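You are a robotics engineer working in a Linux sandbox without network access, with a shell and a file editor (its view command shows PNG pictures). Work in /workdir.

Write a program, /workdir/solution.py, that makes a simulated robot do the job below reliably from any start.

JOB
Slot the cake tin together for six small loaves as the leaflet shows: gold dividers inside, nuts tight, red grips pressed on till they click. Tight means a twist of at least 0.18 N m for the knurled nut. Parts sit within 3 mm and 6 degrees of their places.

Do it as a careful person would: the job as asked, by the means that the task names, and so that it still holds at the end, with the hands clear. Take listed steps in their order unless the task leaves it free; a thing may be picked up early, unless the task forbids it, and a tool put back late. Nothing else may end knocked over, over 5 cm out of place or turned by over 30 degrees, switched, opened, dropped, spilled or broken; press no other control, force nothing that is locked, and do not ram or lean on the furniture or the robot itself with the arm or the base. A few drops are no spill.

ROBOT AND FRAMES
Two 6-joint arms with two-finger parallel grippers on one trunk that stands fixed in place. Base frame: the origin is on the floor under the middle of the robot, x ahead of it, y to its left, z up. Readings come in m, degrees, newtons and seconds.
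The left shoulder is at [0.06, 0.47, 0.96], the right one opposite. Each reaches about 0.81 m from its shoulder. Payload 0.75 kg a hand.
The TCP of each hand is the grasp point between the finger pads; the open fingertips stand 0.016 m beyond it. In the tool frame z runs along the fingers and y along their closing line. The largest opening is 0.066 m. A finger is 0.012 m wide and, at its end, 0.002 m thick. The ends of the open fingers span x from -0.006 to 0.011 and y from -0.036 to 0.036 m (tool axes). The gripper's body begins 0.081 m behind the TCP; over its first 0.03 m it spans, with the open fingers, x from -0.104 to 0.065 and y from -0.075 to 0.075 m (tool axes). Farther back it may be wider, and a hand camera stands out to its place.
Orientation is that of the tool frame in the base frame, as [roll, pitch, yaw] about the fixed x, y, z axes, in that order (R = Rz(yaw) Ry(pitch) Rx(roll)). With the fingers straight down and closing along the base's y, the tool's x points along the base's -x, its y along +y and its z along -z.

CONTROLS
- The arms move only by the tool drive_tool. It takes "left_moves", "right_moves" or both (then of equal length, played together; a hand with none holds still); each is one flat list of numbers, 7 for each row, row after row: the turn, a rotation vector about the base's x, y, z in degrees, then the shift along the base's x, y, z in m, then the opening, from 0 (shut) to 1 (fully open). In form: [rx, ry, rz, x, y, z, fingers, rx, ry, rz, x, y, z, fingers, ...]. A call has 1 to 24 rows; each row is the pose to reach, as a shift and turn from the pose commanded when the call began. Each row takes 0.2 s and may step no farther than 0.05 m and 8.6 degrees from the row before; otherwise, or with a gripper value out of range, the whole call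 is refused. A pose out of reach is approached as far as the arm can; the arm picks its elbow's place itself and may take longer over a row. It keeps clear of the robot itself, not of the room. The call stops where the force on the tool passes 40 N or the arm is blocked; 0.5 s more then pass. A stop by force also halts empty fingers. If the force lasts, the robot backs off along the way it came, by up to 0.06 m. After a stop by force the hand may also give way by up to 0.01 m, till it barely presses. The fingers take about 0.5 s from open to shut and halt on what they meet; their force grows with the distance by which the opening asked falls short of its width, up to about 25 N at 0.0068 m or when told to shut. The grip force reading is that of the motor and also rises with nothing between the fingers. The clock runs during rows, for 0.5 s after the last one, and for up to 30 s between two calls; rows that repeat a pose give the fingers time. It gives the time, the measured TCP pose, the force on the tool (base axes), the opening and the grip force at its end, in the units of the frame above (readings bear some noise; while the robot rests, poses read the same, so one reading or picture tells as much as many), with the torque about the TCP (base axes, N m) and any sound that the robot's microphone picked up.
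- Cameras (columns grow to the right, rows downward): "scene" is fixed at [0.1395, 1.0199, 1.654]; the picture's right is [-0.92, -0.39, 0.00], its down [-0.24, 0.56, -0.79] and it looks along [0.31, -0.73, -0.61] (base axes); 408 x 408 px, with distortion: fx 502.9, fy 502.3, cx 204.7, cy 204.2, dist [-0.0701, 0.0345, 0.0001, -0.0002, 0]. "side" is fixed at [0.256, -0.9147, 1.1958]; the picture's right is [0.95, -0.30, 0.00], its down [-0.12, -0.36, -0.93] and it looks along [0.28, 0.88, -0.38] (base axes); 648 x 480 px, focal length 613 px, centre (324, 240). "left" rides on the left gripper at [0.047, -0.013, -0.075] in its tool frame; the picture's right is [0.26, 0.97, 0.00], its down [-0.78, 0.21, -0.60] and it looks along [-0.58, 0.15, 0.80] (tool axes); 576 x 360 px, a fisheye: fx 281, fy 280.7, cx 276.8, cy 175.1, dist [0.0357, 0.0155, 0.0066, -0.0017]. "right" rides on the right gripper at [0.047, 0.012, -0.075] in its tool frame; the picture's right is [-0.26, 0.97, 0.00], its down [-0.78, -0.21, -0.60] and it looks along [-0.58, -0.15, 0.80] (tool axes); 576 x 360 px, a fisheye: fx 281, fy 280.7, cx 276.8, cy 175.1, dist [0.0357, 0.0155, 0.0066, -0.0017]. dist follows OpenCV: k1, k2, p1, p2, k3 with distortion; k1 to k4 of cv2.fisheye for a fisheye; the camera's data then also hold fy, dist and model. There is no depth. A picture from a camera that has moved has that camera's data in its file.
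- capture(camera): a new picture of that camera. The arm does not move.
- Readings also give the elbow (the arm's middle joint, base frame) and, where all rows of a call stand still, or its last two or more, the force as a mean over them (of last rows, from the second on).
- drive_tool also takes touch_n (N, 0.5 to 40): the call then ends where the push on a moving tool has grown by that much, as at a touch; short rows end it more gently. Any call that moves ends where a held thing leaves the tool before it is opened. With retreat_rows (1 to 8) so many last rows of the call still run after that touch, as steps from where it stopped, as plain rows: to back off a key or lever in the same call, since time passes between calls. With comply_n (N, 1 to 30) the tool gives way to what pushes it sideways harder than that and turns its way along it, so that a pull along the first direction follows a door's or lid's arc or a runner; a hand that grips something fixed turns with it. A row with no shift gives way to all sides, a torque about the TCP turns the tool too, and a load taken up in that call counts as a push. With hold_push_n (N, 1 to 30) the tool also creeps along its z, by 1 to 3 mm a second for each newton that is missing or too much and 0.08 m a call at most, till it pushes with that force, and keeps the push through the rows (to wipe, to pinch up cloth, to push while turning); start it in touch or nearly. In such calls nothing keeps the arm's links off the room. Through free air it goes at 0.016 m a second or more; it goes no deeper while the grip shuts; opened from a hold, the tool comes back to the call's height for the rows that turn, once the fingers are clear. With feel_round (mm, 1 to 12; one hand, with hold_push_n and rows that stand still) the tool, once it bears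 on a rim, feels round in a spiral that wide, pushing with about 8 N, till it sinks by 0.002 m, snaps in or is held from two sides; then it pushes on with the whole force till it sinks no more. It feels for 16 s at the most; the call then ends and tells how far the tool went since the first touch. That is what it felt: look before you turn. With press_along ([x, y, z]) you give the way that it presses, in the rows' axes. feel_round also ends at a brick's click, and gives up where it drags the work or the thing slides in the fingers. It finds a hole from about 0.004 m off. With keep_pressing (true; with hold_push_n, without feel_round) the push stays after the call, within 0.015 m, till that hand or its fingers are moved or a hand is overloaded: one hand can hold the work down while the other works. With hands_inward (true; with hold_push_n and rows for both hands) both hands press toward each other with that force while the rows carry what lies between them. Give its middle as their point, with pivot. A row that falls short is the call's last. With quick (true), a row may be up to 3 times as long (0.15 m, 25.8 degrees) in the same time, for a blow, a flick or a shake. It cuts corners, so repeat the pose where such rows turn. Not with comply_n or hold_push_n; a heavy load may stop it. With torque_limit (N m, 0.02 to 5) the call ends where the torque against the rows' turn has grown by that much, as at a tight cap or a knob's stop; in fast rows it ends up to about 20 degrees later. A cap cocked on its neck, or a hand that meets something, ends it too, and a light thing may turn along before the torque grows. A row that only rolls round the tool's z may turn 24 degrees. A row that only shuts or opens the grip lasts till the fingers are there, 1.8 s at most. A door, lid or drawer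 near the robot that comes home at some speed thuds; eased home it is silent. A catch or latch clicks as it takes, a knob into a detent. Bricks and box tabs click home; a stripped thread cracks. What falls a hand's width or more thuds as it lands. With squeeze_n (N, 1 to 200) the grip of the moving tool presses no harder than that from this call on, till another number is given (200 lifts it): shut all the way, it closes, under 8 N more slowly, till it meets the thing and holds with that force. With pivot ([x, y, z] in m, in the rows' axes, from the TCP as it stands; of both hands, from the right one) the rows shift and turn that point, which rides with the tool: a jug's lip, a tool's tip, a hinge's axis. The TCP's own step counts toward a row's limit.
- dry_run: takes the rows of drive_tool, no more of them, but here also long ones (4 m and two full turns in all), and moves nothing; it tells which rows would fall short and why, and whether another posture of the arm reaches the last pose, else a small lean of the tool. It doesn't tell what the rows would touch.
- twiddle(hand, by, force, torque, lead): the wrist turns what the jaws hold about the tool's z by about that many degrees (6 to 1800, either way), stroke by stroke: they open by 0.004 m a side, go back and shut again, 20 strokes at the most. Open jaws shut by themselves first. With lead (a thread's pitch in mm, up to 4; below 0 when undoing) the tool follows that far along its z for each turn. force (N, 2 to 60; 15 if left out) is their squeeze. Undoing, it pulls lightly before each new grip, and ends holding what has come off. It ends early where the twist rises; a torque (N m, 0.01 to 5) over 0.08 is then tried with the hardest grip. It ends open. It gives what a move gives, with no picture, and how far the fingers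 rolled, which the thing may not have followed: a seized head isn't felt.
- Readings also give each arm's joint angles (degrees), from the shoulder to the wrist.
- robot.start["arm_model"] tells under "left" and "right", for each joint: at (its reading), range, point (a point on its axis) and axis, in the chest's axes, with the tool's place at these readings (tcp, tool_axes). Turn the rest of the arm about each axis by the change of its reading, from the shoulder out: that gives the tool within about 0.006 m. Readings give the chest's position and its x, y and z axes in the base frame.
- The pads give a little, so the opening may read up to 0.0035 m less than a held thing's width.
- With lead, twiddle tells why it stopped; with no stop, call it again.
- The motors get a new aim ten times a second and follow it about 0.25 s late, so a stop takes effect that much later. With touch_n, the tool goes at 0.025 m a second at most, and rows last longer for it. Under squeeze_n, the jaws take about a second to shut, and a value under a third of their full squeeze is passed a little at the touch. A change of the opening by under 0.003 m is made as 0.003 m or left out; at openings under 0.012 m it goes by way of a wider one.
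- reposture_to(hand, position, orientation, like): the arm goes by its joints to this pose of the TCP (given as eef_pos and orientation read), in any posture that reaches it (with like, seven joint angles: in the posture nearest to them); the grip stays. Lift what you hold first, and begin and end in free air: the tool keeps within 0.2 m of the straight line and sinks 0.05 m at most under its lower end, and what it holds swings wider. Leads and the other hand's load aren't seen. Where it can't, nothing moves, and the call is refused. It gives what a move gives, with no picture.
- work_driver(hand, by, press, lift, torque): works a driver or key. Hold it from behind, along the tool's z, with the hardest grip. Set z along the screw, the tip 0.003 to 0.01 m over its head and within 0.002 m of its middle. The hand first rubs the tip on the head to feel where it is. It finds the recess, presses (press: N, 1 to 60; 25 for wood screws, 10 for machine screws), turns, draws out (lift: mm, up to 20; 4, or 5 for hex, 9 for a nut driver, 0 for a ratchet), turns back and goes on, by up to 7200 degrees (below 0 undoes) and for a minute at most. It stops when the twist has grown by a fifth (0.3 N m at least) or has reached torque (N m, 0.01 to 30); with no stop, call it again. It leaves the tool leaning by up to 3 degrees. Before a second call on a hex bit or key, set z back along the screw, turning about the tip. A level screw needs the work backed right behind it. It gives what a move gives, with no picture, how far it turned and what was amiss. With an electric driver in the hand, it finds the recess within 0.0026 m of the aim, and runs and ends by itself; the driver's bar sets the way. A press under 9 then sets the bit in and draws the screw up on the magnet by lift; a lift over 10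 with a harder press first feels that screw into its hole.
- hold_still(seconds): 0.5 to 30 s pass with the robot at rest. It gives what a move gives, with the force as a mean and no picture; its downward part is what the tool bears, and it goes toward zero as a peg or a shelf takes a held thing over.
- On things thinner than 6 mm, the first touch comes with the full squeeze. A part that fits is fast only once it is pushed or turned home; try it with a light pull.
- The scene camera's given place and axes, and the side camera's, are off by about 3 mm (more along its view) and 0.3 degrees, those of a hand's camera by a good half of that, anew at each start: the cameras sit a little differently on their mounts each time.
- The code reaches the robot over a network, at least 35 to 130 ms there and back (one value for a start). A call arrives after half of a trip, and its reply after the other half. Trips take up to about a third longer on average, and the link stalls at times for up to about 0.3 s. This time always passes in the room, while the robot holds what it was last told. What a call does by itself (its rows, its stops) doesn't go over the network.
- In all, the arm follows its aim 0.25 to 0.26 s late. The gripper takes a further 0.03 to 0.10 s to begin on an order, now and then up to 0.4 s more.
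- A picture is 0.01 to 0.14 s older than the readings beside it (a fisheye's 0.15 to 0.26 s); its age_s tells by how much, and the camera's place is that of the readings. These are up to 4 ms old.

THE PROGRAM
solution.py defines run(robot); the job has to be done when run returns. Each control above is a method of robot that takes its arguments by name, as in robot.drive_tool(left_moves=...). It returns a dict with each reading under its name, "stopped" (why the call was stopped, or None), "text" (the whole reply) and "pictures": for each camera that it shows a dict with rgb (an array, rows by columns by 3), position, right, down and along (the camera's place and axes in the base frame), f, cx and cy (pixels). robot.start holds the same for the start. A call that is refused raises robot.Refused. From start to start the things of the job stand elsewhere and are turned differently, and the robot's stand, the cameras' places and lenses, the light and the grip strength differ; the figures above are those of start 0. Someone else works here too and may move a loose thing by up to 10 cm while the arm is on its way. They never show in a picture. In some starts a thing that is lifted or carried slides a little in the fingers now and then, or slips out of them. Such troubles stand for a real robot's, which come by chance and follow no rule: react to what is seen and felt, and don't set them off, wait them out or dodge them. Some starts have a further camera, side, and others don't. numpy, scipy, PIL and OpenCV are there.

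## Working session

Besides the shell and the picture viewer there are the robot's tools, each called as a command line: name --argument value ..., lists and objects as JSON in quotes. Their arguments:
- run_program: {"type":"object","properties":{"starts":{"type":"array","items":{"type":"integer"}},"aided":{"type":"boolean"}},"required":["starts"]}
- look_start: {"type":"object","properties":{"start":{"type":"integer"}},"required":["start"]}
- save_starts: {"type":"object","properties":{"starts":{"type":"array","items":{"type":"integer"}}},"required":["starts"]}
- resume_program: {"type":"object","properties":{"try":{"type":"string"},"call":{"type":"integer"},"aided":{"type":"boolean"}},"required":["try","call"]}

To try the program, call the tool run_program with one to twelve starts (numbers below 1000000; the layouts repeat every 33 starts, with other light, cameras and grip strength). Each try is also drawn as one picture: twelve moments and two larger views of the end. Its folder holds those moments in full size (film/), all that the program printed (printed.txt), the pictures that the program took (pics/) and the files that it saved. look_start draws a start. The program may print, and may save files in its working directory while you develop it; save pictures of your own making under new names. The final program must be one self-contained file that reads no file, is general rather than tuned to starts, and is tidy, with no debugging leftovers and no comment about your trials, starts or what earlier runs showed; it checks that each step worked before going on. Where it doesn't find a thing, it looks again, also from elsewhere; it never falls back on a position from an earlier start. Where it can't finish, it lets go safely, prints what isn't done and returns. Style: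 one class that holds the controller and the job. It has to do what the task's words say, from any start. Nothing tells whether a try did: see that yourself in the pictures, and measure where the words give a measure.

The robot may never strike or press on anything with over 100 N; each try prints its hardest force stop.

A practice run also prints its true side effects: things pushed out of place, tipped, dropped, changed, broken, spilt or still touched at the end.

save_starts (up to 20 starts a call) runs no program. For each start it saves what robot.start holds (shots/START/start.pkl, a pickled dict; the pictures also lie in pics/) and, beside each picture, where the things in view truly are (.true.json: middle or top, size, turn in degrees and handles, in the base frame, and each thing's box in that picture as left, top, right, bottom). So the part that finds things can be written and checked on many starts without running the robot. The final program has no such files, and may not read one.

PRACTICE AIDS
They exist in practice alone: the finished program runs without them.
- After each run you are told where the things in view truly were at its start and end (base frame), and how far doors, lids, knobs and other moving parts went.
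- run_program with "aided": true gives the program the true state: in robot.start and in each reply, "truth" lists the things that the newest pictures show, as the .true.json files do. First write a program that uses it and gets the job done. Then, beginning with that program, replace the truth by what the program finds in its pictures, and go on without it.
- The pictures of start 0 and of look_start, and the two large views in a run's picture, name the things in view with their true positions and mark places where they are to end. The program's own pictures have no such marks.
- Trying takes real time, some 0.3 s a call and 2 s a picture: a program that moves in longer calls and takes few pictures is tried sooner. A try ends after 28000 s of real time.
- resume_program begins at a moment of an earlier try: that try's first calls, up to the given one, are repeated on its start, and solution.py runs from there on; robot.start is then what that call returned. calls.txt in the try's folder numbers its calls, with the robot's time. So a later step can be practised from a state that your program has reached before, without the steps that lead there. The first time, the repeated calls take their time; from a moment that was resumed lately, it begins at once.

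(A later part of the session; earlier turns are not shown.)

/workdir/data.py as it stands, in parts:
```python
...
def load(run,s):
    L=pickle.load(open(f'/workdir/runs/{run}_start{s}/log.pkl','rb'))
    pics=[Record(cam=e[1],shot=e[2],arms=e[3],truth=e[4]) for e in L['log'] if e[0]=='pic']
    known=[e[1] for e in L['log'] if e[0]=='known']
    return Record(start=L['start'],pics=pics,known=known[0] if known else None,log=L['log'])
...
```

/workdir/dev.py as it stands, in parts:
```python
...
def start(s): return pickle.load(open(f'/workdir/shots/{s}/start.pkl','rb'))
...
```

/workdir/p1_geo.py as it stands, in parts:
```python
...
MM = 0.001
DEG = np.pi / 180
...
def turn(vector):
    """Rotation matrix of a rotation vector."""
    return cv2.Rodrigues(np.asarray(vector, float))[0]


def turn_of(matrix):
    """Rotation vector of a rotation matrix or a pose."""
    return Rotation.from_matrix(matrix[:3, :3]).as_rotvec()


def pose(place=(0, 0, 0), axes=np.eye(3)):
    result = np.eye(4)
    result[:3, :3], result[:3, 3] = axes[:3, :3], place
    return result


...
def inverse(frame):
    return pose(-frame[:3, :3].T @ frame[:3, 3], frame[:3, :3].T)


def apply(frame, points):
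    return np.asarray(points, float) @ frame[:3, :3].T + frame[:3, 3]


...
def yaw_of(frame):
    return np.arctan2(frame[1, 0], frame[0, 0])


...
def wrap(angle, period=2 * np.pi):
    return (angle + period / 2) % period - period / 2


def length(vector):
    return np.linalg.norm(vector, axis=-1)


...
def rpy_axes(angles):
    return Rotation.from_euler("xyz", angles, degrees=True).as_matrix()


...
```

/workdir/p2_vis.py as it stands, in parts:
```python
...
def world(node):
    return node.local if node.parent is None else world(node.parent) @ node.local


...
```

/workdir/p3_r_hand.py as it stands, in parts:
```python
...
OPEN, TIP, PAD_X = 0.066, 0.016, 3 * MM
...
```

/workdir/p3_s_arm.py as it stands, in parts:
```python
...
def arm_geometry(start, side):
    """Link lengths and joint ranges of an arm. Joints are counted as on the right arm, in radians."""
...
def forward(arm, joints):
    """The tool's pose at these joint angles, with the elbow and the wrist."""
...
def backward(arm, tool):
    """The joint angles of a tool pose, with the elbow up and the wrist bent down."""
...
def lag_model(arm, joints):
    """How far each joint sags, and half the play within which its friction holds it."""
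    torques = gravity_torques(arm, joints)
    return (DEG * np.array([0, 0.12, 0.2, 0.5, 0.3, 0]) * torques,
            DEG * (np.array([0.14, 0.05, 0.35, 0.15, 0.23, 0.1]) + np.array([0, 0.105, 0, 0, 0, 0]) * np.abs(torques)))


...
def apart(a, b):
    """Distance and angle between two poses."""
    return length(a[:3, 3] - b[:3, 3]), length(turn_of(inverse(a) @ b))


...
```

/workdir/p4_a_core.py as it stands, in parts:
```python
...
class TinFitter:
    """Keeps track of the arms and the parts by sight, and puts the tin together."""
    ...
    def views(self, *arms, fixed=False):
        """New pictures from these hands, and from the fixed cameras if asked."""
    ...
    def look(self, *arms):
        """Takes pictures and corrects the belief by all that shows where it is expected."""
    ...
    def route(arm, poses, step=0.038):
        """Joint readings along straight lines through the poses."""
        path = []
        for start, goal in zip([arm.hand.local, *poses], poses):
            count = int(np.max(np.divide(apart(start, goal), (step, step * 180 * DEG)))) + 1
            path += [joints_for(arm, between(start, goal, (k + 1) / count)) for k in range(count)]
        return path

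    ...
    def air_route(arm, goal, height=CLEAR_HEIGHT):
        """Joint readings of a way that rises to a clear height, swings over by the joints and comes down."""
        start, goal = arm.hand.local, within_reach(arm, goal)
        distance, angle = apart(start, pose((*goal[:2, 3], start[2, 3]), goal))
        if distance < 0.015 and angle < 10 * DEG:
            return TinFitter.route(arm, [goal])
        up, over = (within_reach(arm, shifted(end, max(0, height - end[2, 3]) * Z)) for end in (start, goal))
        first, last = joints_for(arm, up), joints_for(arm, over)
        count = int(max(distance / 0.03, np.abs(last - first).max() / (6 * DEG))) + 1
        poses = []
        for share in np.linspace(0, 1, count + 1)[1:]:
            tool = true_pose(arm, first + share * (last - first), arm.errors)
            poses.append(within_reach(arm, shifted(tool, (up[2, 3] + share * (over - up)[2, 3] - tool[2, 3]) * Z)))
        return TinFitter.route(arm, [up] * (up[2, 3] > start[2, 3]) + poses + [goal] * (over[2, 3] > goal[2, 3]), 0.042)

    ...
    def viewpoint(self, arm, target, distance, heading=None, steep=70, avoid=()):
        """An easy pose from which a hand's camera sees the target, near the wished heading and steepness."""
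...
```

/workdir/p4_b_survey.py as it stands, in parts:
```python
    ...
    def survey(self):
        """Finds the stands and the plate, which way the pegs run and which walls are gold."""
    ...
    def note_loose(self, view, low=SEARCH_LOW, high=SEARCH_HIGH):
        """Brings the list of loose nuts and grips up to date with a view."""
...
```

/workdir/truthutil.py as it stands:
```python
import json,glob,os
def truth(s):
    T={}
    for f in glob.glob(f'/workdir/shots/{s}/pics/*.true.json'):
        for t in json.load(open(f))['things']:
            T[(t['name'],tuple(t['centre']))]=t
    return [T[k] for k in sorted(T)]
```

run_program --starts '[7]' --aided true

```text
start 7: the program crashed; ended at 0 s after 0 calls; force stops 0; side effects: none; picture: runs/013_start7/film.png
truly, at the start (base frame, m): tin floor plate middle [0.441, -0.068, 0.782], turned 7.0 degrees; side wall middle [0.515, 0.23, 0.783], turned -90.0 degrees; side wall middle [0.625, 0.23, 0.783], turned -90.0 degrees; middle divider middle [0.57, 0.23, 0.783], turned -90.0 degrees; end wall middle [0.487, -0.283, 0.783], turned -4.0 degrees; end wall middle [0.478, -0.402, 0.783], turned -4.0 degrees; cross divider middle [0.482, -0.343, 0.783], turned -4.0 degrees; cross divider middle [0.474, -0.462, 0.783], turned -4.0 degrees; knurled nut middle [0.326, 0.314, 0.752], turned 159.0 degrees; knurled nut middle [0.501, 0.403, 0.747], turned 85.0 degrees; knurled nut middle [0.392, 0.189, 0.755], turned -95.0 degrees; knurled nut middle [0.456, 0.126, 0.755], turned 3.0 degrees; tin grip middle [0.345, 0.377, 0.752], turned 2.0 degrees; tin grip middle [0.429, 0.184, 0.756], turned -90.0 degrees; small wall stand middle [0.495, 0.23, 0.754], turned -90.0 degrees
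truly, at the end (base frame, m): tin floor plate middle [0.441, -0.068, 0.782], turned 7.0 degrees; side wall middle [0.515, 0.23, 0.783], turned -90.0 degrees; side wall middle [0.625, 0.23, 0.783], turned -90.0 degrees; middle divider middle [0.57, 0.23, 0.783], turned -90.0 degrees; end wall middle [0.487, -0.283, 0.783], turned -4.0 degrees; end wall middle [0.478, -0.402, 0.783], turned -4.0 degrees; cross divider middle [0.482, -0.343, 0.783], turned -4.0 degrees; cross divider middle [0.474, -0.462, 0.783], turned -4.0 degrees; knurled nut middle [0.326, 0.314, 0.752], turned 159.0 degrees; knurled nut middle [0.501, 0.403, 0.747], turned 85.0 degrees; knurled nut middle [0.392, 0.189, 0.755], turned -95.0 degrees; knurled nut middle [0.456, 0.126, 0.755], turned 3.0 degrees; tin grip middle [0.345, 0.377, 0.752], turned 2.0 degrees; tin grip middle [0.429, 0.184, 0.756], turned -90.0 degrees; small wall stand middle [0.495, 0.23, 0.754], turned -90.0 degrees
end calls 0 t 0.0
Traceback (most recent call last):
  File "solution.py", line 1484, in run
    try: script(job,index)
         ~~~~~~^^^^^^^^^^^
  File "solution.py", line 1490, in script
    j.survey()
    ~~~~~~~~^^
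  File "solution.py", line 1333, in survey
    self.drive({arm.side: self.air_route(arm, pose((*place, 1.04), hand_axes(0, lean * DEG)), 1.0)
                          ~~~~~~~~~~~~~~^^^^^^^^^^^^^^^^^^^^^^^^^^^^^^^^^^^^^^^^^^^^^^^^^^^^^^^^^^
  File "solution.py", line 1241, in air_route
    return TinFitter.route(arm, [up] * (up[2, 3] > start[2, 3]) + poses + [goal] * (over[2, 3] > goal[2, 3]), 0.042)
                                ~~~~~^~~~~~~~~~~~~~~~~~~~~~~~~~
TypeError: can't multiply sequence by non-int of type 'numpy.bool'
```

```bash
cd /workdir && python - <<'E'
s=open('p4_a_core.py').read()
s=s.replace('''        poses = []
        for share in np.linspace(0, 1, count + 1)[1:]:''','''        poses = [up] if up[2, 3] > start[2, 3] else []
        for share in np.linspace(0, 1, count + 1)[1:]:''')
s=s.replace("TinFitter.route(arm, [up] * (up[2, 3] > start[2, 3]) + poses + [goal] * (over[2, 3] > goal[2, 3]), 0.042)","TinFitter.route(arm, poses + [goal] if over[2, 3] > goal[2, 3] else poses, 0.042)")
open('p4_a_core.py','w').write(s)
E
cat > mock.py <<'E'
import pickle,sys,glob,traceback
exec(''.join(open(f).read() for f in sorted(glob.glob('/workdir/p[1-4]_*.py'))))
from truthutil import truth
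np.set_printoptions(precision=3,suppress=True,linewidth=200)
time=Record(sleep=lambda s:0,time=__import__('time').time)
class Mock:
    """frozen: arms stay, real start pictures. Else kinematic."""
    def __init__(self,s,frozen):
        self.start=pickle.load(open(f'/workdir/shots/{s}/start.pkl','rb')); self.frozen=frozen; self.clock=0; self.n=0; self.watch=None
        self.geo={h:arm_geometry(self.start,h) for h in('left','right')}; self.cmd={}; self.q={}; self.gap={h:0.066 for h in self.geo}
        for h,a in self.geo.items():
            self.q[h]=backward(a,pose(self.start[h+'_eef_pos'],rpy_axes(self.start[h+'_orientation']))); self.cmd[h]=forward(a,self.q[h]-lag_model(a,self.q[h])[0])[0]
    def capture(self,camera): self.n+=1; return dict(pictures={camera:self.start['pictures'][camera]})
    def drive_tool(self,**k):
        self.n+=1; r=dict(stopped=None,text='',sounds=[]); rows=0
        for h,a in self.geo.items():
            m=np.reshape(k.get(h+'_moves',[]),(-1,7)); s=last=self.cmd[h]; assert len(m)<=24; rows=max(rows,len(m))
            for row in m:
                p=pose(s[:3,3]+row[3:6],turn(row[:3]*DEG)@s[:3,:3]); d,t=apart(p,last); rv=turn_of(inverse(last)@p)
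                assert d<=0.05 and (t<=8.6*DEG or (t<=24*DEG and length(rv[:2])<1*DEG)) or self.frozen,(d,t/DEG); assert 0<=row[6]<=1
                last=p; self.gap[h]=row[6]*OPEN
                if not self.frozen:
                    q=backward(a,p); sag,play=lag_model(a,q); self.q[h]=np.clip(self.q[h],q+sag-play,q+sag+play)
                    if self.watch: self.watch(h,forward(a,self.q[h])[0],self.q[h],self.gap[h])
            self.cmd[h]=last; T=forward(a,self.q[h])[0]
            r[h+'_eef_pos']=T[:3,3]; r[h+'_orientation']=Rotation.from_matrix(T[:3,:3]).as_euler('xyz',degrees=True); r[h+'_finger_gap']=0.066 if self.frozen else self.gap[h]
            r[h+'_ft_force']=r[h+'_wrist_torque']=np.zeros(3)
        self.clock+=0.2*rows+0.6; r['clock']=self.clock
        return r
E
cat > m1.py <<'E'
exec(open('/workdir/mock.py').read())
for s in map(int,sys.argv[1:]):
    r=Mock(s,True); 
    if s%2: r.start['pictures'].pop('side',None)
    j=TinFitter(r); t=time.time(); j.drive=lambda *a,**k:0
    try:
        j.survey(); T=truth(s); p=[t for t in T if 'plate' in t['name']][0]
        print(s,'%.0fs'%(time.time()-t),r.n,[int(w.gold) for w in j.small.walls+j.large.walls],(j.plate.local[:2,3]-p['centre'][:2])/MM,'%.1f'%(wrap(yaw_of(j.plate.local)-p['yaw']*DEG,np.pi)/DEG))
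        j.note_loose(j.look(j.left).views[0]); print('   ',[(p.name,world(p)[:3,3]) for p in j.loose]); j.viewpoint(j.left,apply(j.small.local,(0,-0.1,0)),0.26)
    except RuntimeError as e: print(s,e,'%.0fs'%(time.time()-t))
E
python m1.py 0 1 2 3 4 7
```

```text
0 28s 8 [1, 0, 0, 1, 1, 0, 0] [0.434 0.879] -0.3
    [('nut', array([0.489, 0.231, 0.755])), ('nut', array([0.426, 0.198, 0.755])), ('nut', array([0.478, 0.395, 0.748])), ('grip', array([0.372, 0.349, 0.748])), ('grip', array([0.494, 0.176, 0.759]))]
1 22s 6 [1, 0, 0, 1, 1, 0, 0] [-1.782 -3.13 ] -0.3
    [('nut', array([0.411, 0.347, 0.755])), ('nut', array([0.397, 0.242, 0.755])), ('nut', array([0.48 , 0.384, 0.755])), ('nut', array([0.436, 0.157, 0.755])), ('grip', array([0.506, 0.248, 0.756]))]
2 27s 8 [1, 0, 0, 1, 1, 0, 0] [ 4.624 -1.29 ] -0.4
    [('nut', array([0.381, 0.493, 0.748])), ('nut', array([0.537, 0.246, 0.755])), ('nut', array([0.437, 0.162, 0.755])), ('grip', array([0.448, 0.223, 0.756])), ('grip', array([0.482, 0.384, 0.756]))]
3 14s 6 [1, 0, 0, 1, 1, 0, 0] [ 4.059 -1.762] 0.4
    [('nut', array([0.523, 0.475, 0.747])), ('nut', array([0.371, 0.461, 0.747])), ('nut', array([0.381, 0.246, 0.755])), ('nut', array([0.42 , 0.154, 0.755])), ('grip', array([0.407, 0.403, 0.756])), ('grip', array([0.459, 0.205, 0.756]))]
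4 23s 8 [1, 0, 0, 1, 1, 0, 0] [0.386 2.644] -0.3
    [('nut', array([0.396, 0.491, 0.748])), ('grip', array([0.389, 0.266, 0.756])), ('grip', array([0.423, 0.396, 0.756]))]
7 18s 6 [1, 0, 0, 1, 1, 0, 0] [ 1.73  -3.605] 0.3
    [('nut', array([0.325, 0.312, 0.747])), ('nut', array([0.394, 0.186, 0.756])), ('nut', array([0.458, 0.124, 0.755])), ('grip', array([0.347, 0.376, 0.748])), ('grip', array([0.431, 0.181, 0.756]))]
```

```bash
cd /workdir && ls && wc -l p*.py && cat p1_geo.py p2_vis.py
```

```text
an1.py
an2.py
an3.py
base0.py
bundle0.pkl
data.py
dev.py
devwrap.py
exp.py
exp_fric.py
faults
fit_finger.py
kin.py
m1.py
mk.sh
mock.py
mont.py
p1_geo.py
p2_vis.py
p2_w_sweep.py
p3_parts.py
p3_q_loose.py
p3_r_hand.py
p3_s_arm.py
p4_a_core.py
p4_b_survey.py
pics
plot.py
runs
s1.py
shots
solution.py
start0
t.py
t10.py
t2.py
t3.py
t4.py
t5.py
t6.py
t7.py
t8.py
t9.py
truthutil.py
v
x1.py
x2.py
x3.py
x4.py
x5.py
xc.py
  107 p1_geo.py
  380 p2_vis.py
   67 p2_w_sweep.py
   97 p3_parts.py
  145 p3_q_loose.py
   72 p3_r_hand.py
  144 p3_s_arm.py
  284 p4_a_core.py
  146 p4_b_survey.py
   22 plot.py
 1464 total
"""Slots the cake tin together: walls, dividers, nuts and grips."""
import time
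from itertools import product
from types import SimpleNamespace as Record

import cv2
import numpy as np
from scipy.linalg import block_diag
from scipy.ndimage import maximum_filter, maximum_filter1d, uniform_filter1d
from scipy.spatial import ConvexHull
from scipy.spatial.transform import Rotation

MM = 0.001
DEG = np.pi / 180
X, Y, Z = np.eye(3)


# ---------------------------------------------------------------- geometry

def turn(vector):
    """Rotation matrix of a rotation vector."""
    return cv2.Rodrigues(np.asarray(vector, float))[0]


def turn_of(matrix):
    """Rotation vector of a rotation matrix or a pose."""
    return Rotation.from_matrix(matrix[:3, :3]).as_rotvec()


def pose(place=(0, 0, 0), axes=np.eye(3)):
    result = np.eye(4)
    result[:3, :3], result[:3, 3] = axes[:3, :3], place
    return result


def flat(x, y, z, yaw=0.0):
    return pose((x, y, z), turn(yaw * Z))


def nudge(step):
    """Pose of a small step: three shifts, then three turns."""
    return pose(step[:3], turn(step[3:]))


def step_of(frame):
    return np.r_[frame[:3, 3], turn_of(frame)]


def inverse(frame):
    return pose(-frame[:3, :3].T @ frame[:3, 3], frame[:3, :3].T)


def apply(frame, points):
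    return np.asarray(points, float) @ frame[:3, :3].T + frame[:3, 3]


def shifted(frame, shift):
    return pose(frame[:3, 3] + shift, frame)


def yaw_of(frame):
    return np.arctan2(frame[1, 0], frame[0, 0])


def facing(frame, heading):
    """The frame or its half turn about z, whichever has its x nearer to the heading."""
    return frame if np.cos(yaw_of(frame) - heading) > 0 else frame @ flat(0, 0, 0, np.pi)


def wrap(angle, period=2 * np.pi):
    return (angle + period / 2) % period - period / 2


def length(vector):
    return np.linalg.norm(vector, axis=-1)


def unit(vector):
    return vector / (length(vector)[..., None] + 1e-12)


def angle_between(a, b):
    return np.arccos(np.clip(unit(a) @ unit(b), -1, 1))


def spread(shift_mm, turn_deg):
    """Standard deviations of a step, each given once or for the three axes."""
    return np.r_[np.broadcast_to(shift_mm, 3) * MM, np.broadcast_to(turn_deg, 3) * DEG]


def circle(radius, count=12):
    angles = np.arange(count) * 2 * np.pi / count
    return radius * np.c_[np.cos(angles), np.sin(angles)]


def box_corners(low, high):
    return np.array([(x, y, z) for x in (low[0], high[0]) for y in (low[1], high[1]) for z in (low[2], high[2])])


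def rpy_axes(angles):
    return Rotation.from_euler("xyz", angles, degrees=True).as_matrix()


def hand_axes(heading, lean=0.0, roll=0.0):
    """Fingers down, leaning towards the heading, then rolled about themselves."""
    return turn(heading * Z) @ turn(-lean * Y) @ np.diag([-1.0, 1, -1]) @ turn(roll * Z)


# ----------------------------------------------------------------- cameras

def camera_pose(shot):
    u, _, v = np.linalg.svd(np.column_stack([shot["right"], shot["down"], shot["along"]]))
    return pose(shot["position"], u @ v)


def project(shot, points):
    """Pixels of points given in the camera's frame; those out of its cone land far outside."""
    x, y, z = np.moveaxis(points, -1, 0)
    k = shot.get("dist", np.zeros(5))
    radius = np.hypot(x, y) + 1e-12
    angle = np.arctan2(radius, z)
    if shot.get("model") == "fisheye":
        a2 = angle ** 2
        scale = angle * (1 + a2 * (k[0] + a2 * (k[1] + a2 * (k[2] + a2 * k[3])))) / radius
        u, v, wide = x * scale, y * scale, angle > 1.1
    else:
        x, y = x / np.maximum(z, 1e-3), y / np.maximum(z, 1e-3)
        r2 = x * x + y * y
        scale = 1 + r2 * (k[0] + r2 * (k[1] + r2 * k[4]))
        u = x * scale + 2 * k[2] * x * y + k[3] * (r2 + 2 * x * x)
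        v = y * scale + k[2] * (r2 + 2 * y * y) + 2 * k[3] * x * y
        wide = angle > 0.95
    pixels = np.stack([shot["f"] * u + shot["cx"], shot.get("fy", shot["f"]) * v + shot["cy"]], -1)
    return np.where(wide[..., None], -1e3, pixels - PIXEL_CENTRE)


def rays(shot, pixels):
    """Unit directions, in the camera's frame, through the given pixels."""
    pixels = np.asarray(pixels, float).reshape(-1, 1, 2) + PIXEL_CENTRE
    matrix = np.array([[shot["f"], 0, shot["cx"]], [0, shot.get("fy", shot["f"]), shot["cy"]], [0, 0, 1]])
    undo = cv2.fisheye.undistortPoints if shot.get("model") == "fisheye" else cv2.undistortPoints
    plain = undo(pixels, matrix, np.asarray(shot.get("dist", np.zeros(5)), float)).reshape(-1, 2)
    return unit(np.c_[plain, np.ones(len(plain))])


PIXEL_CENTRE = 0.5


def pick_up(image, pixels, outside=0):
    """Interpolated values of an image at an array (rows, columns, 2) of pixels."""
    pixels = pixels.astype(np.float32)
    return cv2.remap(image, pixels[..., 0], pixels[..., 1], cv2.INTER_LINEAR,
                     borderMode=cv2.BORDER_CONSTANT, borderValue=(outside,) * 4)


def in_picture(shot, pixels, border=3):
    rows, columns = shot["rgb"].shape[:2]
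    return np.all((pixels > border) & (pixels < (columns - 1 - border, rows - 1 - border)), -1)


def make_view(shot, node, blocked=None, solids=()):
    """A picture made ready for fitting. `node` is its camera; the mask `blocked` and the solids hide the scene."""
    rgb = shot["rgb"].astype(np.float32)
    fisheye = shot.get("model") == "fisheye"
    smooth = cv2.GaussianBlur(rgb, (0, 0), 1.0 if fisheye else 0.7)
    level = cv2.GaussianBlur(rgb.mean(2), (0, 0), 5)[..., None] + 25
    mix = np.array([[0.58, 0.58, 0.58], [1.4, 0, -1.4], [-1.0, 2.0, -1.0]], np.float32)
    colours = smooth @ mix.T
    slopes = [cv2.Sobel(colours, cv2.CV_32F, dx, 1 - dx, ksize=3, scale=1 / 8) for dx in (1, 0)]
    if blocked is None:
        blocked = np.zeros(rgb.shape[:2], np.uint8)
    return Record(shot=shot, node=node, smooth=smooth, slopes=slopes, level=level[..., 0],
                  free=(blocked == 0).astype(np.float32), blur=1.6 if fisheye else 1.0, solids=list(solids), red=None)


# ------------------------------------------------------- shapes and frames

def make_node(frame, parent=None, shape=None, name=""):
    return Record(local=frame.copy(), parent=parent, shape=shape, name=name)


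def hang(node, parent):
    """Gives a node another parent, leaving it where it is."""
    frame, node.parent = world(node), parent
    node.local = frame if parent is None else inverse(world(parent)) @ frame


def without(nodes, *unwanted):
    return [node for node in nodes if not any(node is other for other in unwanted)]


def solids_of(bodies):
    return [(world(body), body.shape.boxes) for body in bodies]


def world(node):
    return node.local if node.parent is None else world(node.parent) @ node.local


def hangs_on(node, other):
    return node is not None and (node is other or hangs_on(node.parent, other))


def make_shape(lines, boxes=(), rods=()):
    """Lines are rows of: point, tangent, half thickness, outward normal, trust, warmth, half strip.

    A line is the rim of a sheet: its near edge always shows, its far edge when the rim faces the camera.
    A line with a strip is a slot, of which both sides show.
    Warmth tells whether the outside is more wood-coloured (1) or less (-1) than the inside.
    Rods are upright cylinders (x, y, bottom, top, radius, trust); boxes (low, high) only hide.
    """
    lines, boxes = np.vstack(lines), np.array(boxes, float).reshape(-1, 2, 3)
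    points = [lines[:, :3]] + [box_corners(*box) for box in boxes]
    points += [apply(pose((x, y, top)), np.c_[circle(radius, 6), np.zeros(6)]) for x, y, _, top, radius, _ in rods]
    return Record(lines=lines, boxes=boxes, rods=list(rods), points=np.vstack(points))


def line(a, b, half, normal=(0, 0, 0), trust=1.0, warmth=0, strip=(0, 0, 0), spacing=4 * MM):
    a, b = np.array(a, float), np.array(b, float)
    count = max(1, int(round(length(b - a) / spacing)))
    points = a + np.outer((np.arange(count) + 0.5) / count, b - a)
    return np.c_[points, np.tile(np.r_[unit(b - a), half, normal, trust, warmth, strip], (count, 1))]


def ring(centre, radius, half, count, trust=1.0):
    angles = np.arange(count) * 2 * np.pi / count
    out = np.c_[np.cos(angles), np.sin(angles), np.zeros(count)]
    return np.c_[centre + radius * out, np.cross(Z, out), np.tile(half * Z, (count, 1)), out,
                 np.tile([trust, 0, 0, 0, 0], (count, 1))]


def sheet_rim(low, high, thin, sides=None, **options):
    """The four rims of a box that is thin along one axis."""
    low, high = np.array(low, float), np.array(high, float)
    middle, half = (low + high) / 2, np.diag(high - low) / 2
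    across = [axis for axis in range(3) if axis != thin]
    lines = []
    for out, along in (across, across[::-1]):
        for sign in (-1, 1):
            if sides is None or (out, sign) in sides:
                centre = middle + sign * half[out]
                reach = half[along] - unit(half[along]) * MM
                lines.append(line(centre - reach, centre + reach, half[thin], sign * unit(half[out]), **options))
    return lines


def box_edges(low, high, **options):
    """The twelve edges of a box, each as a rim of no thickness."""
    low, high = np.array(low, float), np.array(high, float)
    lines = []
    for along in range(3):
        a, b = [axis for axis in range(3) if axis != along]
        for at_a in (low[a], high[a]):
            for at_b in (low[b], high[b]):
                start, end = low.copy(), high.copy()
                start[[a, b]] = end[[a, b]] = at_a, at_b
                lines.append(line(start, end, np.zeros(3), **options))
    return lines


def hidden(eye, points, solids, slack=1.2 * MM):
    """Which points are hidden from the eye by the boxes of the solids, given as (pose, boxes)."""
    result = np.zeros(len(points), bool)
    reach = 1 - slack / length(points - eye)[:, None]
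    for frame, boxes in solids:
        if len(boxes) and len(points):
            start = (eye - frame[:3, 3]) @ frame[:3, :3]
            way = (points - eye) @ frame[:3, :3]
            times = (boxes - start) / np.where(np.abs(way) < 1e-9, 1e-9, way)[:, None, None]
            enter, leave = times.min(2).max(2), times.max(2).min(2)
            result |= ((enter < leave) & (enter < reach) & (leave > 0)).any(1)
    return result


def outline(shape, eye):
    """The edges of a shape as seen from the eye: pairs of points, tangents, outward ways, trust, warmth."""
    lines = shape.lines
    point, tangent, half, normal, strip = (lines[:, i:i + 3] for i in (0, 3, 6, 9, 14))
    sight = eye - point
    near = half * np.sign(np.sum(half * sight, 1))[:, None]
    both = np.sum(normal * sight, 1) > 0
    first, second = point + near + strip, point + np.where(both[:, None], -near, near) - strip
    parts = [np.c_[first, second, tangent, normal, lines[:, 12:14]]]
    for x, y, bottom, top, radius, trust in shape.rods:
        side = radius * unit(np.cross(Z, eye - (x, y, 0)))
        axis = line((x, y, bottom), (x, y, top), np.zeros(3), trust=trust)
        parts.append(np.c_[axis[:, :3] + side, axis[:, :3] - side, axis[:, 3:6], axis[:, 9:14]])
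    return np.vstack(parts)


# ------------------------------------------------------------ edge fitting

def edge_samples(view, bodies, solids):
    """The visible edge points of the bodies in a view."""
    camera = world(view.node)
    rows = []
    for index, body in enumerate(bodies):
        frame = world(body)
        edges = outline(body.shape, apply(inverse(frame), camera[:3, 3]))
        rows.append(np.c_[apply(frame, edges[:, :3]), apply(frame, edges[:, 3:6]), edges[:, 6:9] @ frame[:3, :3].T,
                          edges[:, 9:12] @ frame[:3, :3].T, edges[:, 12:], np.full(len(edges), index)])
    rows = np.vstack(rows)
    back = inverse(camera)

    def pixels(points):
        return project(view.shot, apply(back, points))

    # Edges that lie well apart in the picture are measured one by one.
    apart = length(pixels(rows[:, :3]) - pixels(rows[:, 3:6])) > 5 * view.blur
    far = rows[apart]
    far[:, :3] = far[:, 3:6]
    rows[apart, 3:6] = rows[apart, :3]
    rows = np.vstack([rows, far])
    rows = rows[in_picture(view.shot, pixels(rows[:, :3])) & in_picture(view.shot, pixels(rows[:, 3:6]))]
    first, second = hidden(camera[:3, 3], np.vstack([rows[:, :3], rows[:, 3:6]]), solids + view.solids).reshape(2, -1)
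    rows[second, 3:6] = rows[second, :3]
    rows[first, :3] = rows[first, 3:6]
    rows = rows[~(first & second)]
    point = (rows[:, :3] + rows[:, 3:6]) / 2
    at = pixels(point)
    slope = np.stack([pixels(point + 1e-5 * axis) - at for axis in np.eye(3)], -1) / 1e-5
    run = np.einsum("nij,nj->ni", slope, rows[:, 6:9])
    normal = unit(run)[:, ::-1] * (1, -1)
    pull = np.einsum("ni,nij->nj", normal, slope)
    # Points that crowd together in the picture tell no more than one of them.
    trust = rows[:, 12] * np.minimum(1, length(run) * 4 * MM / (3 * view.blur))
    return Record(point=point, at=at, normal=normal, pull=pull, trust=trust, body=rows[:, 14].astype(int),
                  width=np.abs(np.sum(pull * (rows[:, :3] - rows[:, 3:6]), 1)),
                  warmth=rows[:, 13] * np.sign(np.sum(pull * rows[:, 9:12], 1)))


def edge_profiles(view, samples, shifts):
    """How much the picture looks like each sample's edge at each shift along its normal (0 to 1), and how sharply."""
    normal, width = samples.normal[:, None], samples.width[:, None]
    along = normal[..., ::-1] * (1, -1)
    centre = samples.at[:, None] + normal * shifts[:, None]
    across, beside = [], []
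    for side in (-0.5, 0.5):
        spots = centre + side * width[..., None] * normal
        dx, dy = (sum(pick_up(slope, spots + k * view.blur * along) for k in (-1, 0, 1)) / 3 for slope in view.slopes)
        across.append(dx * normal[..., :1] + dy * normal[..., 1:])
        beside.append(dx * along[..., :1] + dy * along[..., 1:])
    overlap = np.exp(-(width / (2 * view.blur)) ** 2)

    def energy(pair):
        return (np.sum((pair[0] + pair[1]) ** 2, -1) / (2 + 2 * overlap)
                + np.sum((pair[0] - pair[1]) ** 2, -1) / (2.15 - 2 * overlap))

    sharp = energy(across)
    faint = (0.035 / view.blur * pick_up(view.level, centre, 255)) ** 2
    score = sharp / (sharp + faint + 6 * energy(beside))
    warmer = samples.warmth[:, None] * (across[0] + across[1])[..., 1]
    score *= np.where(warmer < 0, 0.3, 1)
    return score, sharp, pick_up(view.free, centre) > 0.99


def measure(views, bodies, solids, free, scale, reach):
    """Edge profiles of all views, with the way in which each moves with the free nodes."""
    shifts = np.arange(-reach, reach + 0.1, 0.5 if reach < 12 else 1.0)
    parts = []
    for index, view in enumerate(views):
        samples = edge_samples(view, bodies, solids)
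        if not len(samples.at):
            continue
        blocks = []
        for node in free:
            frame = world(node)
            sign = np.array([hangs_on(body, node) for body in bodies], float) - hangs_on(view.node, node)
            pull = samples.pull @ frame[:3, :3] * sign[samples.body][:, None]
            blocks += [pull, np.cross(apply(inverse(frame), samples.point), pull)]
        parts.append((np.hstack(blocks) @ scale, *edge_profiles(view, samples, shifts), samples.trust, samples.body,
                      np.full(len(samples.at), index), samples.at, samples.normal))
    if not parts:
        return None
    moves, score, sharp, free_spot, trust, body, view, at, normal = map(np.concatenate, zip(*parts))
    left, middle, right = sharp[:, :-2], sharp[:, 1:-1], sharp[:, 2:]
    peak = np.pad((middle >= left) & (middle > right), ((0, 0), (1, 1))) & free_spot
    fine = np.pad(0.5 * (left - right) / np.minimum(left - 2 * middle + right, -1e-9), ((0, 0), (1, 1)))
    # A peak counts for less beside a much stronger one.
    rival = maximum_filter1d(sharp, 2 * int(2.5 / (shifts[1] - shifts[0])) + 1, axis=1)
    strength = np.where(peak, score * np.sqrt(sharp / (rival + 1e-9)), 0)
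    best = np.argsort(-strength, 1)[:, :4 + int(reach) // 3]
    where = np.take_along_axis(shifts + np.clip(fine, -1, 1) * (shifts[1] - shifts[0]), best, 1)
    return Record(moves=moves, shifts=shifts, strength=strength, open=free_spot, trust=trust, body=body, view=view,
                  at=at, normal=normal, where=where, how=np.take_along_axis(strength, best, 1))


def match(seen, step, tolerance):
    """For each sample the best edge near where the step puts it: its offset from there and its quality."""
    offset = seen.where - (seen.moves @ step)[:, None]
    quality = seen.how * np.exp(-0.5 * (offset / tolerance) ** 2)
    best = quality.argmax(1)[:, None]
    return np.take_along_axis(offset, best, 1)[:, 0], np.take_along_axis(quality, best, 1)[:, 0]


def settle(seen, state, step, tolerances):
    """Robust least squares on the measured profiles. Returns the step, its merit and its information."""
    for tolerance in tolerances:
        offset, quality = match(seen, step, tolerance)
        weighted = seen.moves.T * (seen.trust * quality / max(tolerance, EDGE_NOISE) ** 2)
        information = weighted @ seen.moves + np.eye(len(state))
        step = step + np.linalg.solve(information, weighted @ offset - state - step)
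    merit = seen.trust @ match(seen, step, 1.0)[1] - 0.8 * np.sum((state + step) ** 2)
    return step, merit, information


def search(seen, state, count):
    """Promising steps among many drawn from the prior, along the ways that show in the pictures."""
    sizes, ways = np.linalg.eigh(seen.moves.T @ seen.moves / len(seen.moves))
    ways = ways[:, sizes >= min(0.2, sizes[-1])].T
    draws = np.random.default_rng(0).standard_normal((count, len(ways))) * np.linspace(0.3, 1.4, count)[:, None]
    draws = draws @ ways - state
    size = seen.shifts[1] - seen.shifts[0]
    span = max(3, len(seen.shifts) // 12) | 1
    table = uniform_filter1d(maximum_filter1d(seen.strength, span, axis=1), span, axis=1)
    table = np.where(seen.open, table - table.mean(1, keepdims=True), 0) * seen.trust[:, None]
    table = np.pad(table, ((0, 0), (1, 1))).astype(np.float32)
    rows = np.arange(0, len(table), 1 + len(table) // 500)
    moved = (draws @ seen.moves[rows].T).astype(np.float32)
    index = np.clip((moved - seen.shifts[0]) / size + 1.5, 0, table.shape[1] - 1).astype(np.int32)
    merit = table[rows, index].sum(1) - 0.3 * np.sum((draws + state) ** 2, 1)
    found = []
    while len(found) < 10 and merit.max() > -np.inf:
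        best = merit.argmax()
        found.append(draws[best])
        merit[np.sqrt(np.mean((moved - moved[best]) ** 2, 1)) < span * size * 0.5] = -np.inf
    return found, span * size


EDGE_NOISE = 1.0


def fit(views, bodies, nodes, scale, others=(), draws=2500, rounds=2):
    """Moves the nodes till the bodies' edges lie on those in the pictures; `others` only hide.

    `scale` holds the nodes' standard deviations in their own frames, or a square root of their covariance.
    Returns the share of edges found for each body, the move in units of `scale` and its information.
    """
    if np.ndim(scale) == 1:
        scale = np.diag(scale)[:, scale > 0]
    starts = [node.local.copy() for node in nodes]

    def look(state, reach):
        for node, start, step in zip(nodes, starts, (scale @ state).reshape(-1, 6)):
            node.local = start @ nudge(step)
        return measure(views, bodies, solids_of([*bodies, *others]), nodes, scale, reach)

    state = np.zeros(scale.shape[1])
    seen = look(state, 5)
    if seen is not None and draws:
        reach = np.clip(3 * np.percentile(length(seen.moves), 75), 5, 45) // 1
        seen = look(state, reach) if reach > 5 else seen
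        steps, width = search(seen, state, draws)
        tried = [settle(seen, state, step, np.geomspace(max(width, 2.0), 1.0, 6)) for step in [0 * state] + steps]
        tried.sort(key=lambda result: -result[1])
        rivals = [tried[0][0]]
        for step, merit, _ in tried[1:]:
            fresh = all(np.sqrt(np.mean((seen.moves @ (step - other)) ** 2)) > 1 for other in rivals)
            if fresh and merit > 0.75 * tried[0][1] and len(rivals) < 3:
                rivals.append(step)
    else:
        rivals = [state]
    results = []
    for state in rivals:
        for tolerances in [(2.5, 2, 1.5, 1.2, 1)] * (rounds - 1) + [(1.2, 1, 0.8, 0.8)]:
            seen = look(state, 5)
            if seen is None:
                break
            step, merit, information = settle(seen, state, 0 * state, tolerances)
            state = state + step
        else:
            results.append((merit, state, step, information, seen))
    if not results:
        look(0 * state, 1)
        return Record(merit=0.0, count=np.zeros(len(bodies)), share=np.zeros(len(bodies)), total=0.0, strain=0.0,
                      state=0 * state, information=np.eye(len(state)), seen=None)
    merit, state, step, information, seen = max(results, key=lambda result: result[0])
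    for node, start, change in zip(nodes, starts, (scale @ state).reshape(-1, 6)):
        node.local = start @ nudge(change)
    offset, quality = match(seen, step, 1.0)
    expected = seen.trust * seen.open[:, len(seen.shifts) // 2]
    count = np.bincount(seen.body, expected, len(bodies))
    found = np.bincount(seen.body, expected * quality, len(bodies))
    seen.offset, seen.quality = offset, quality
    return Record(merit=merit, count=count, share=found / (count + 1e-6), total=found.sum() / (count.sum() + 1e-6),
                  strain=length(state), state=state, information=information, seen=seen)
```

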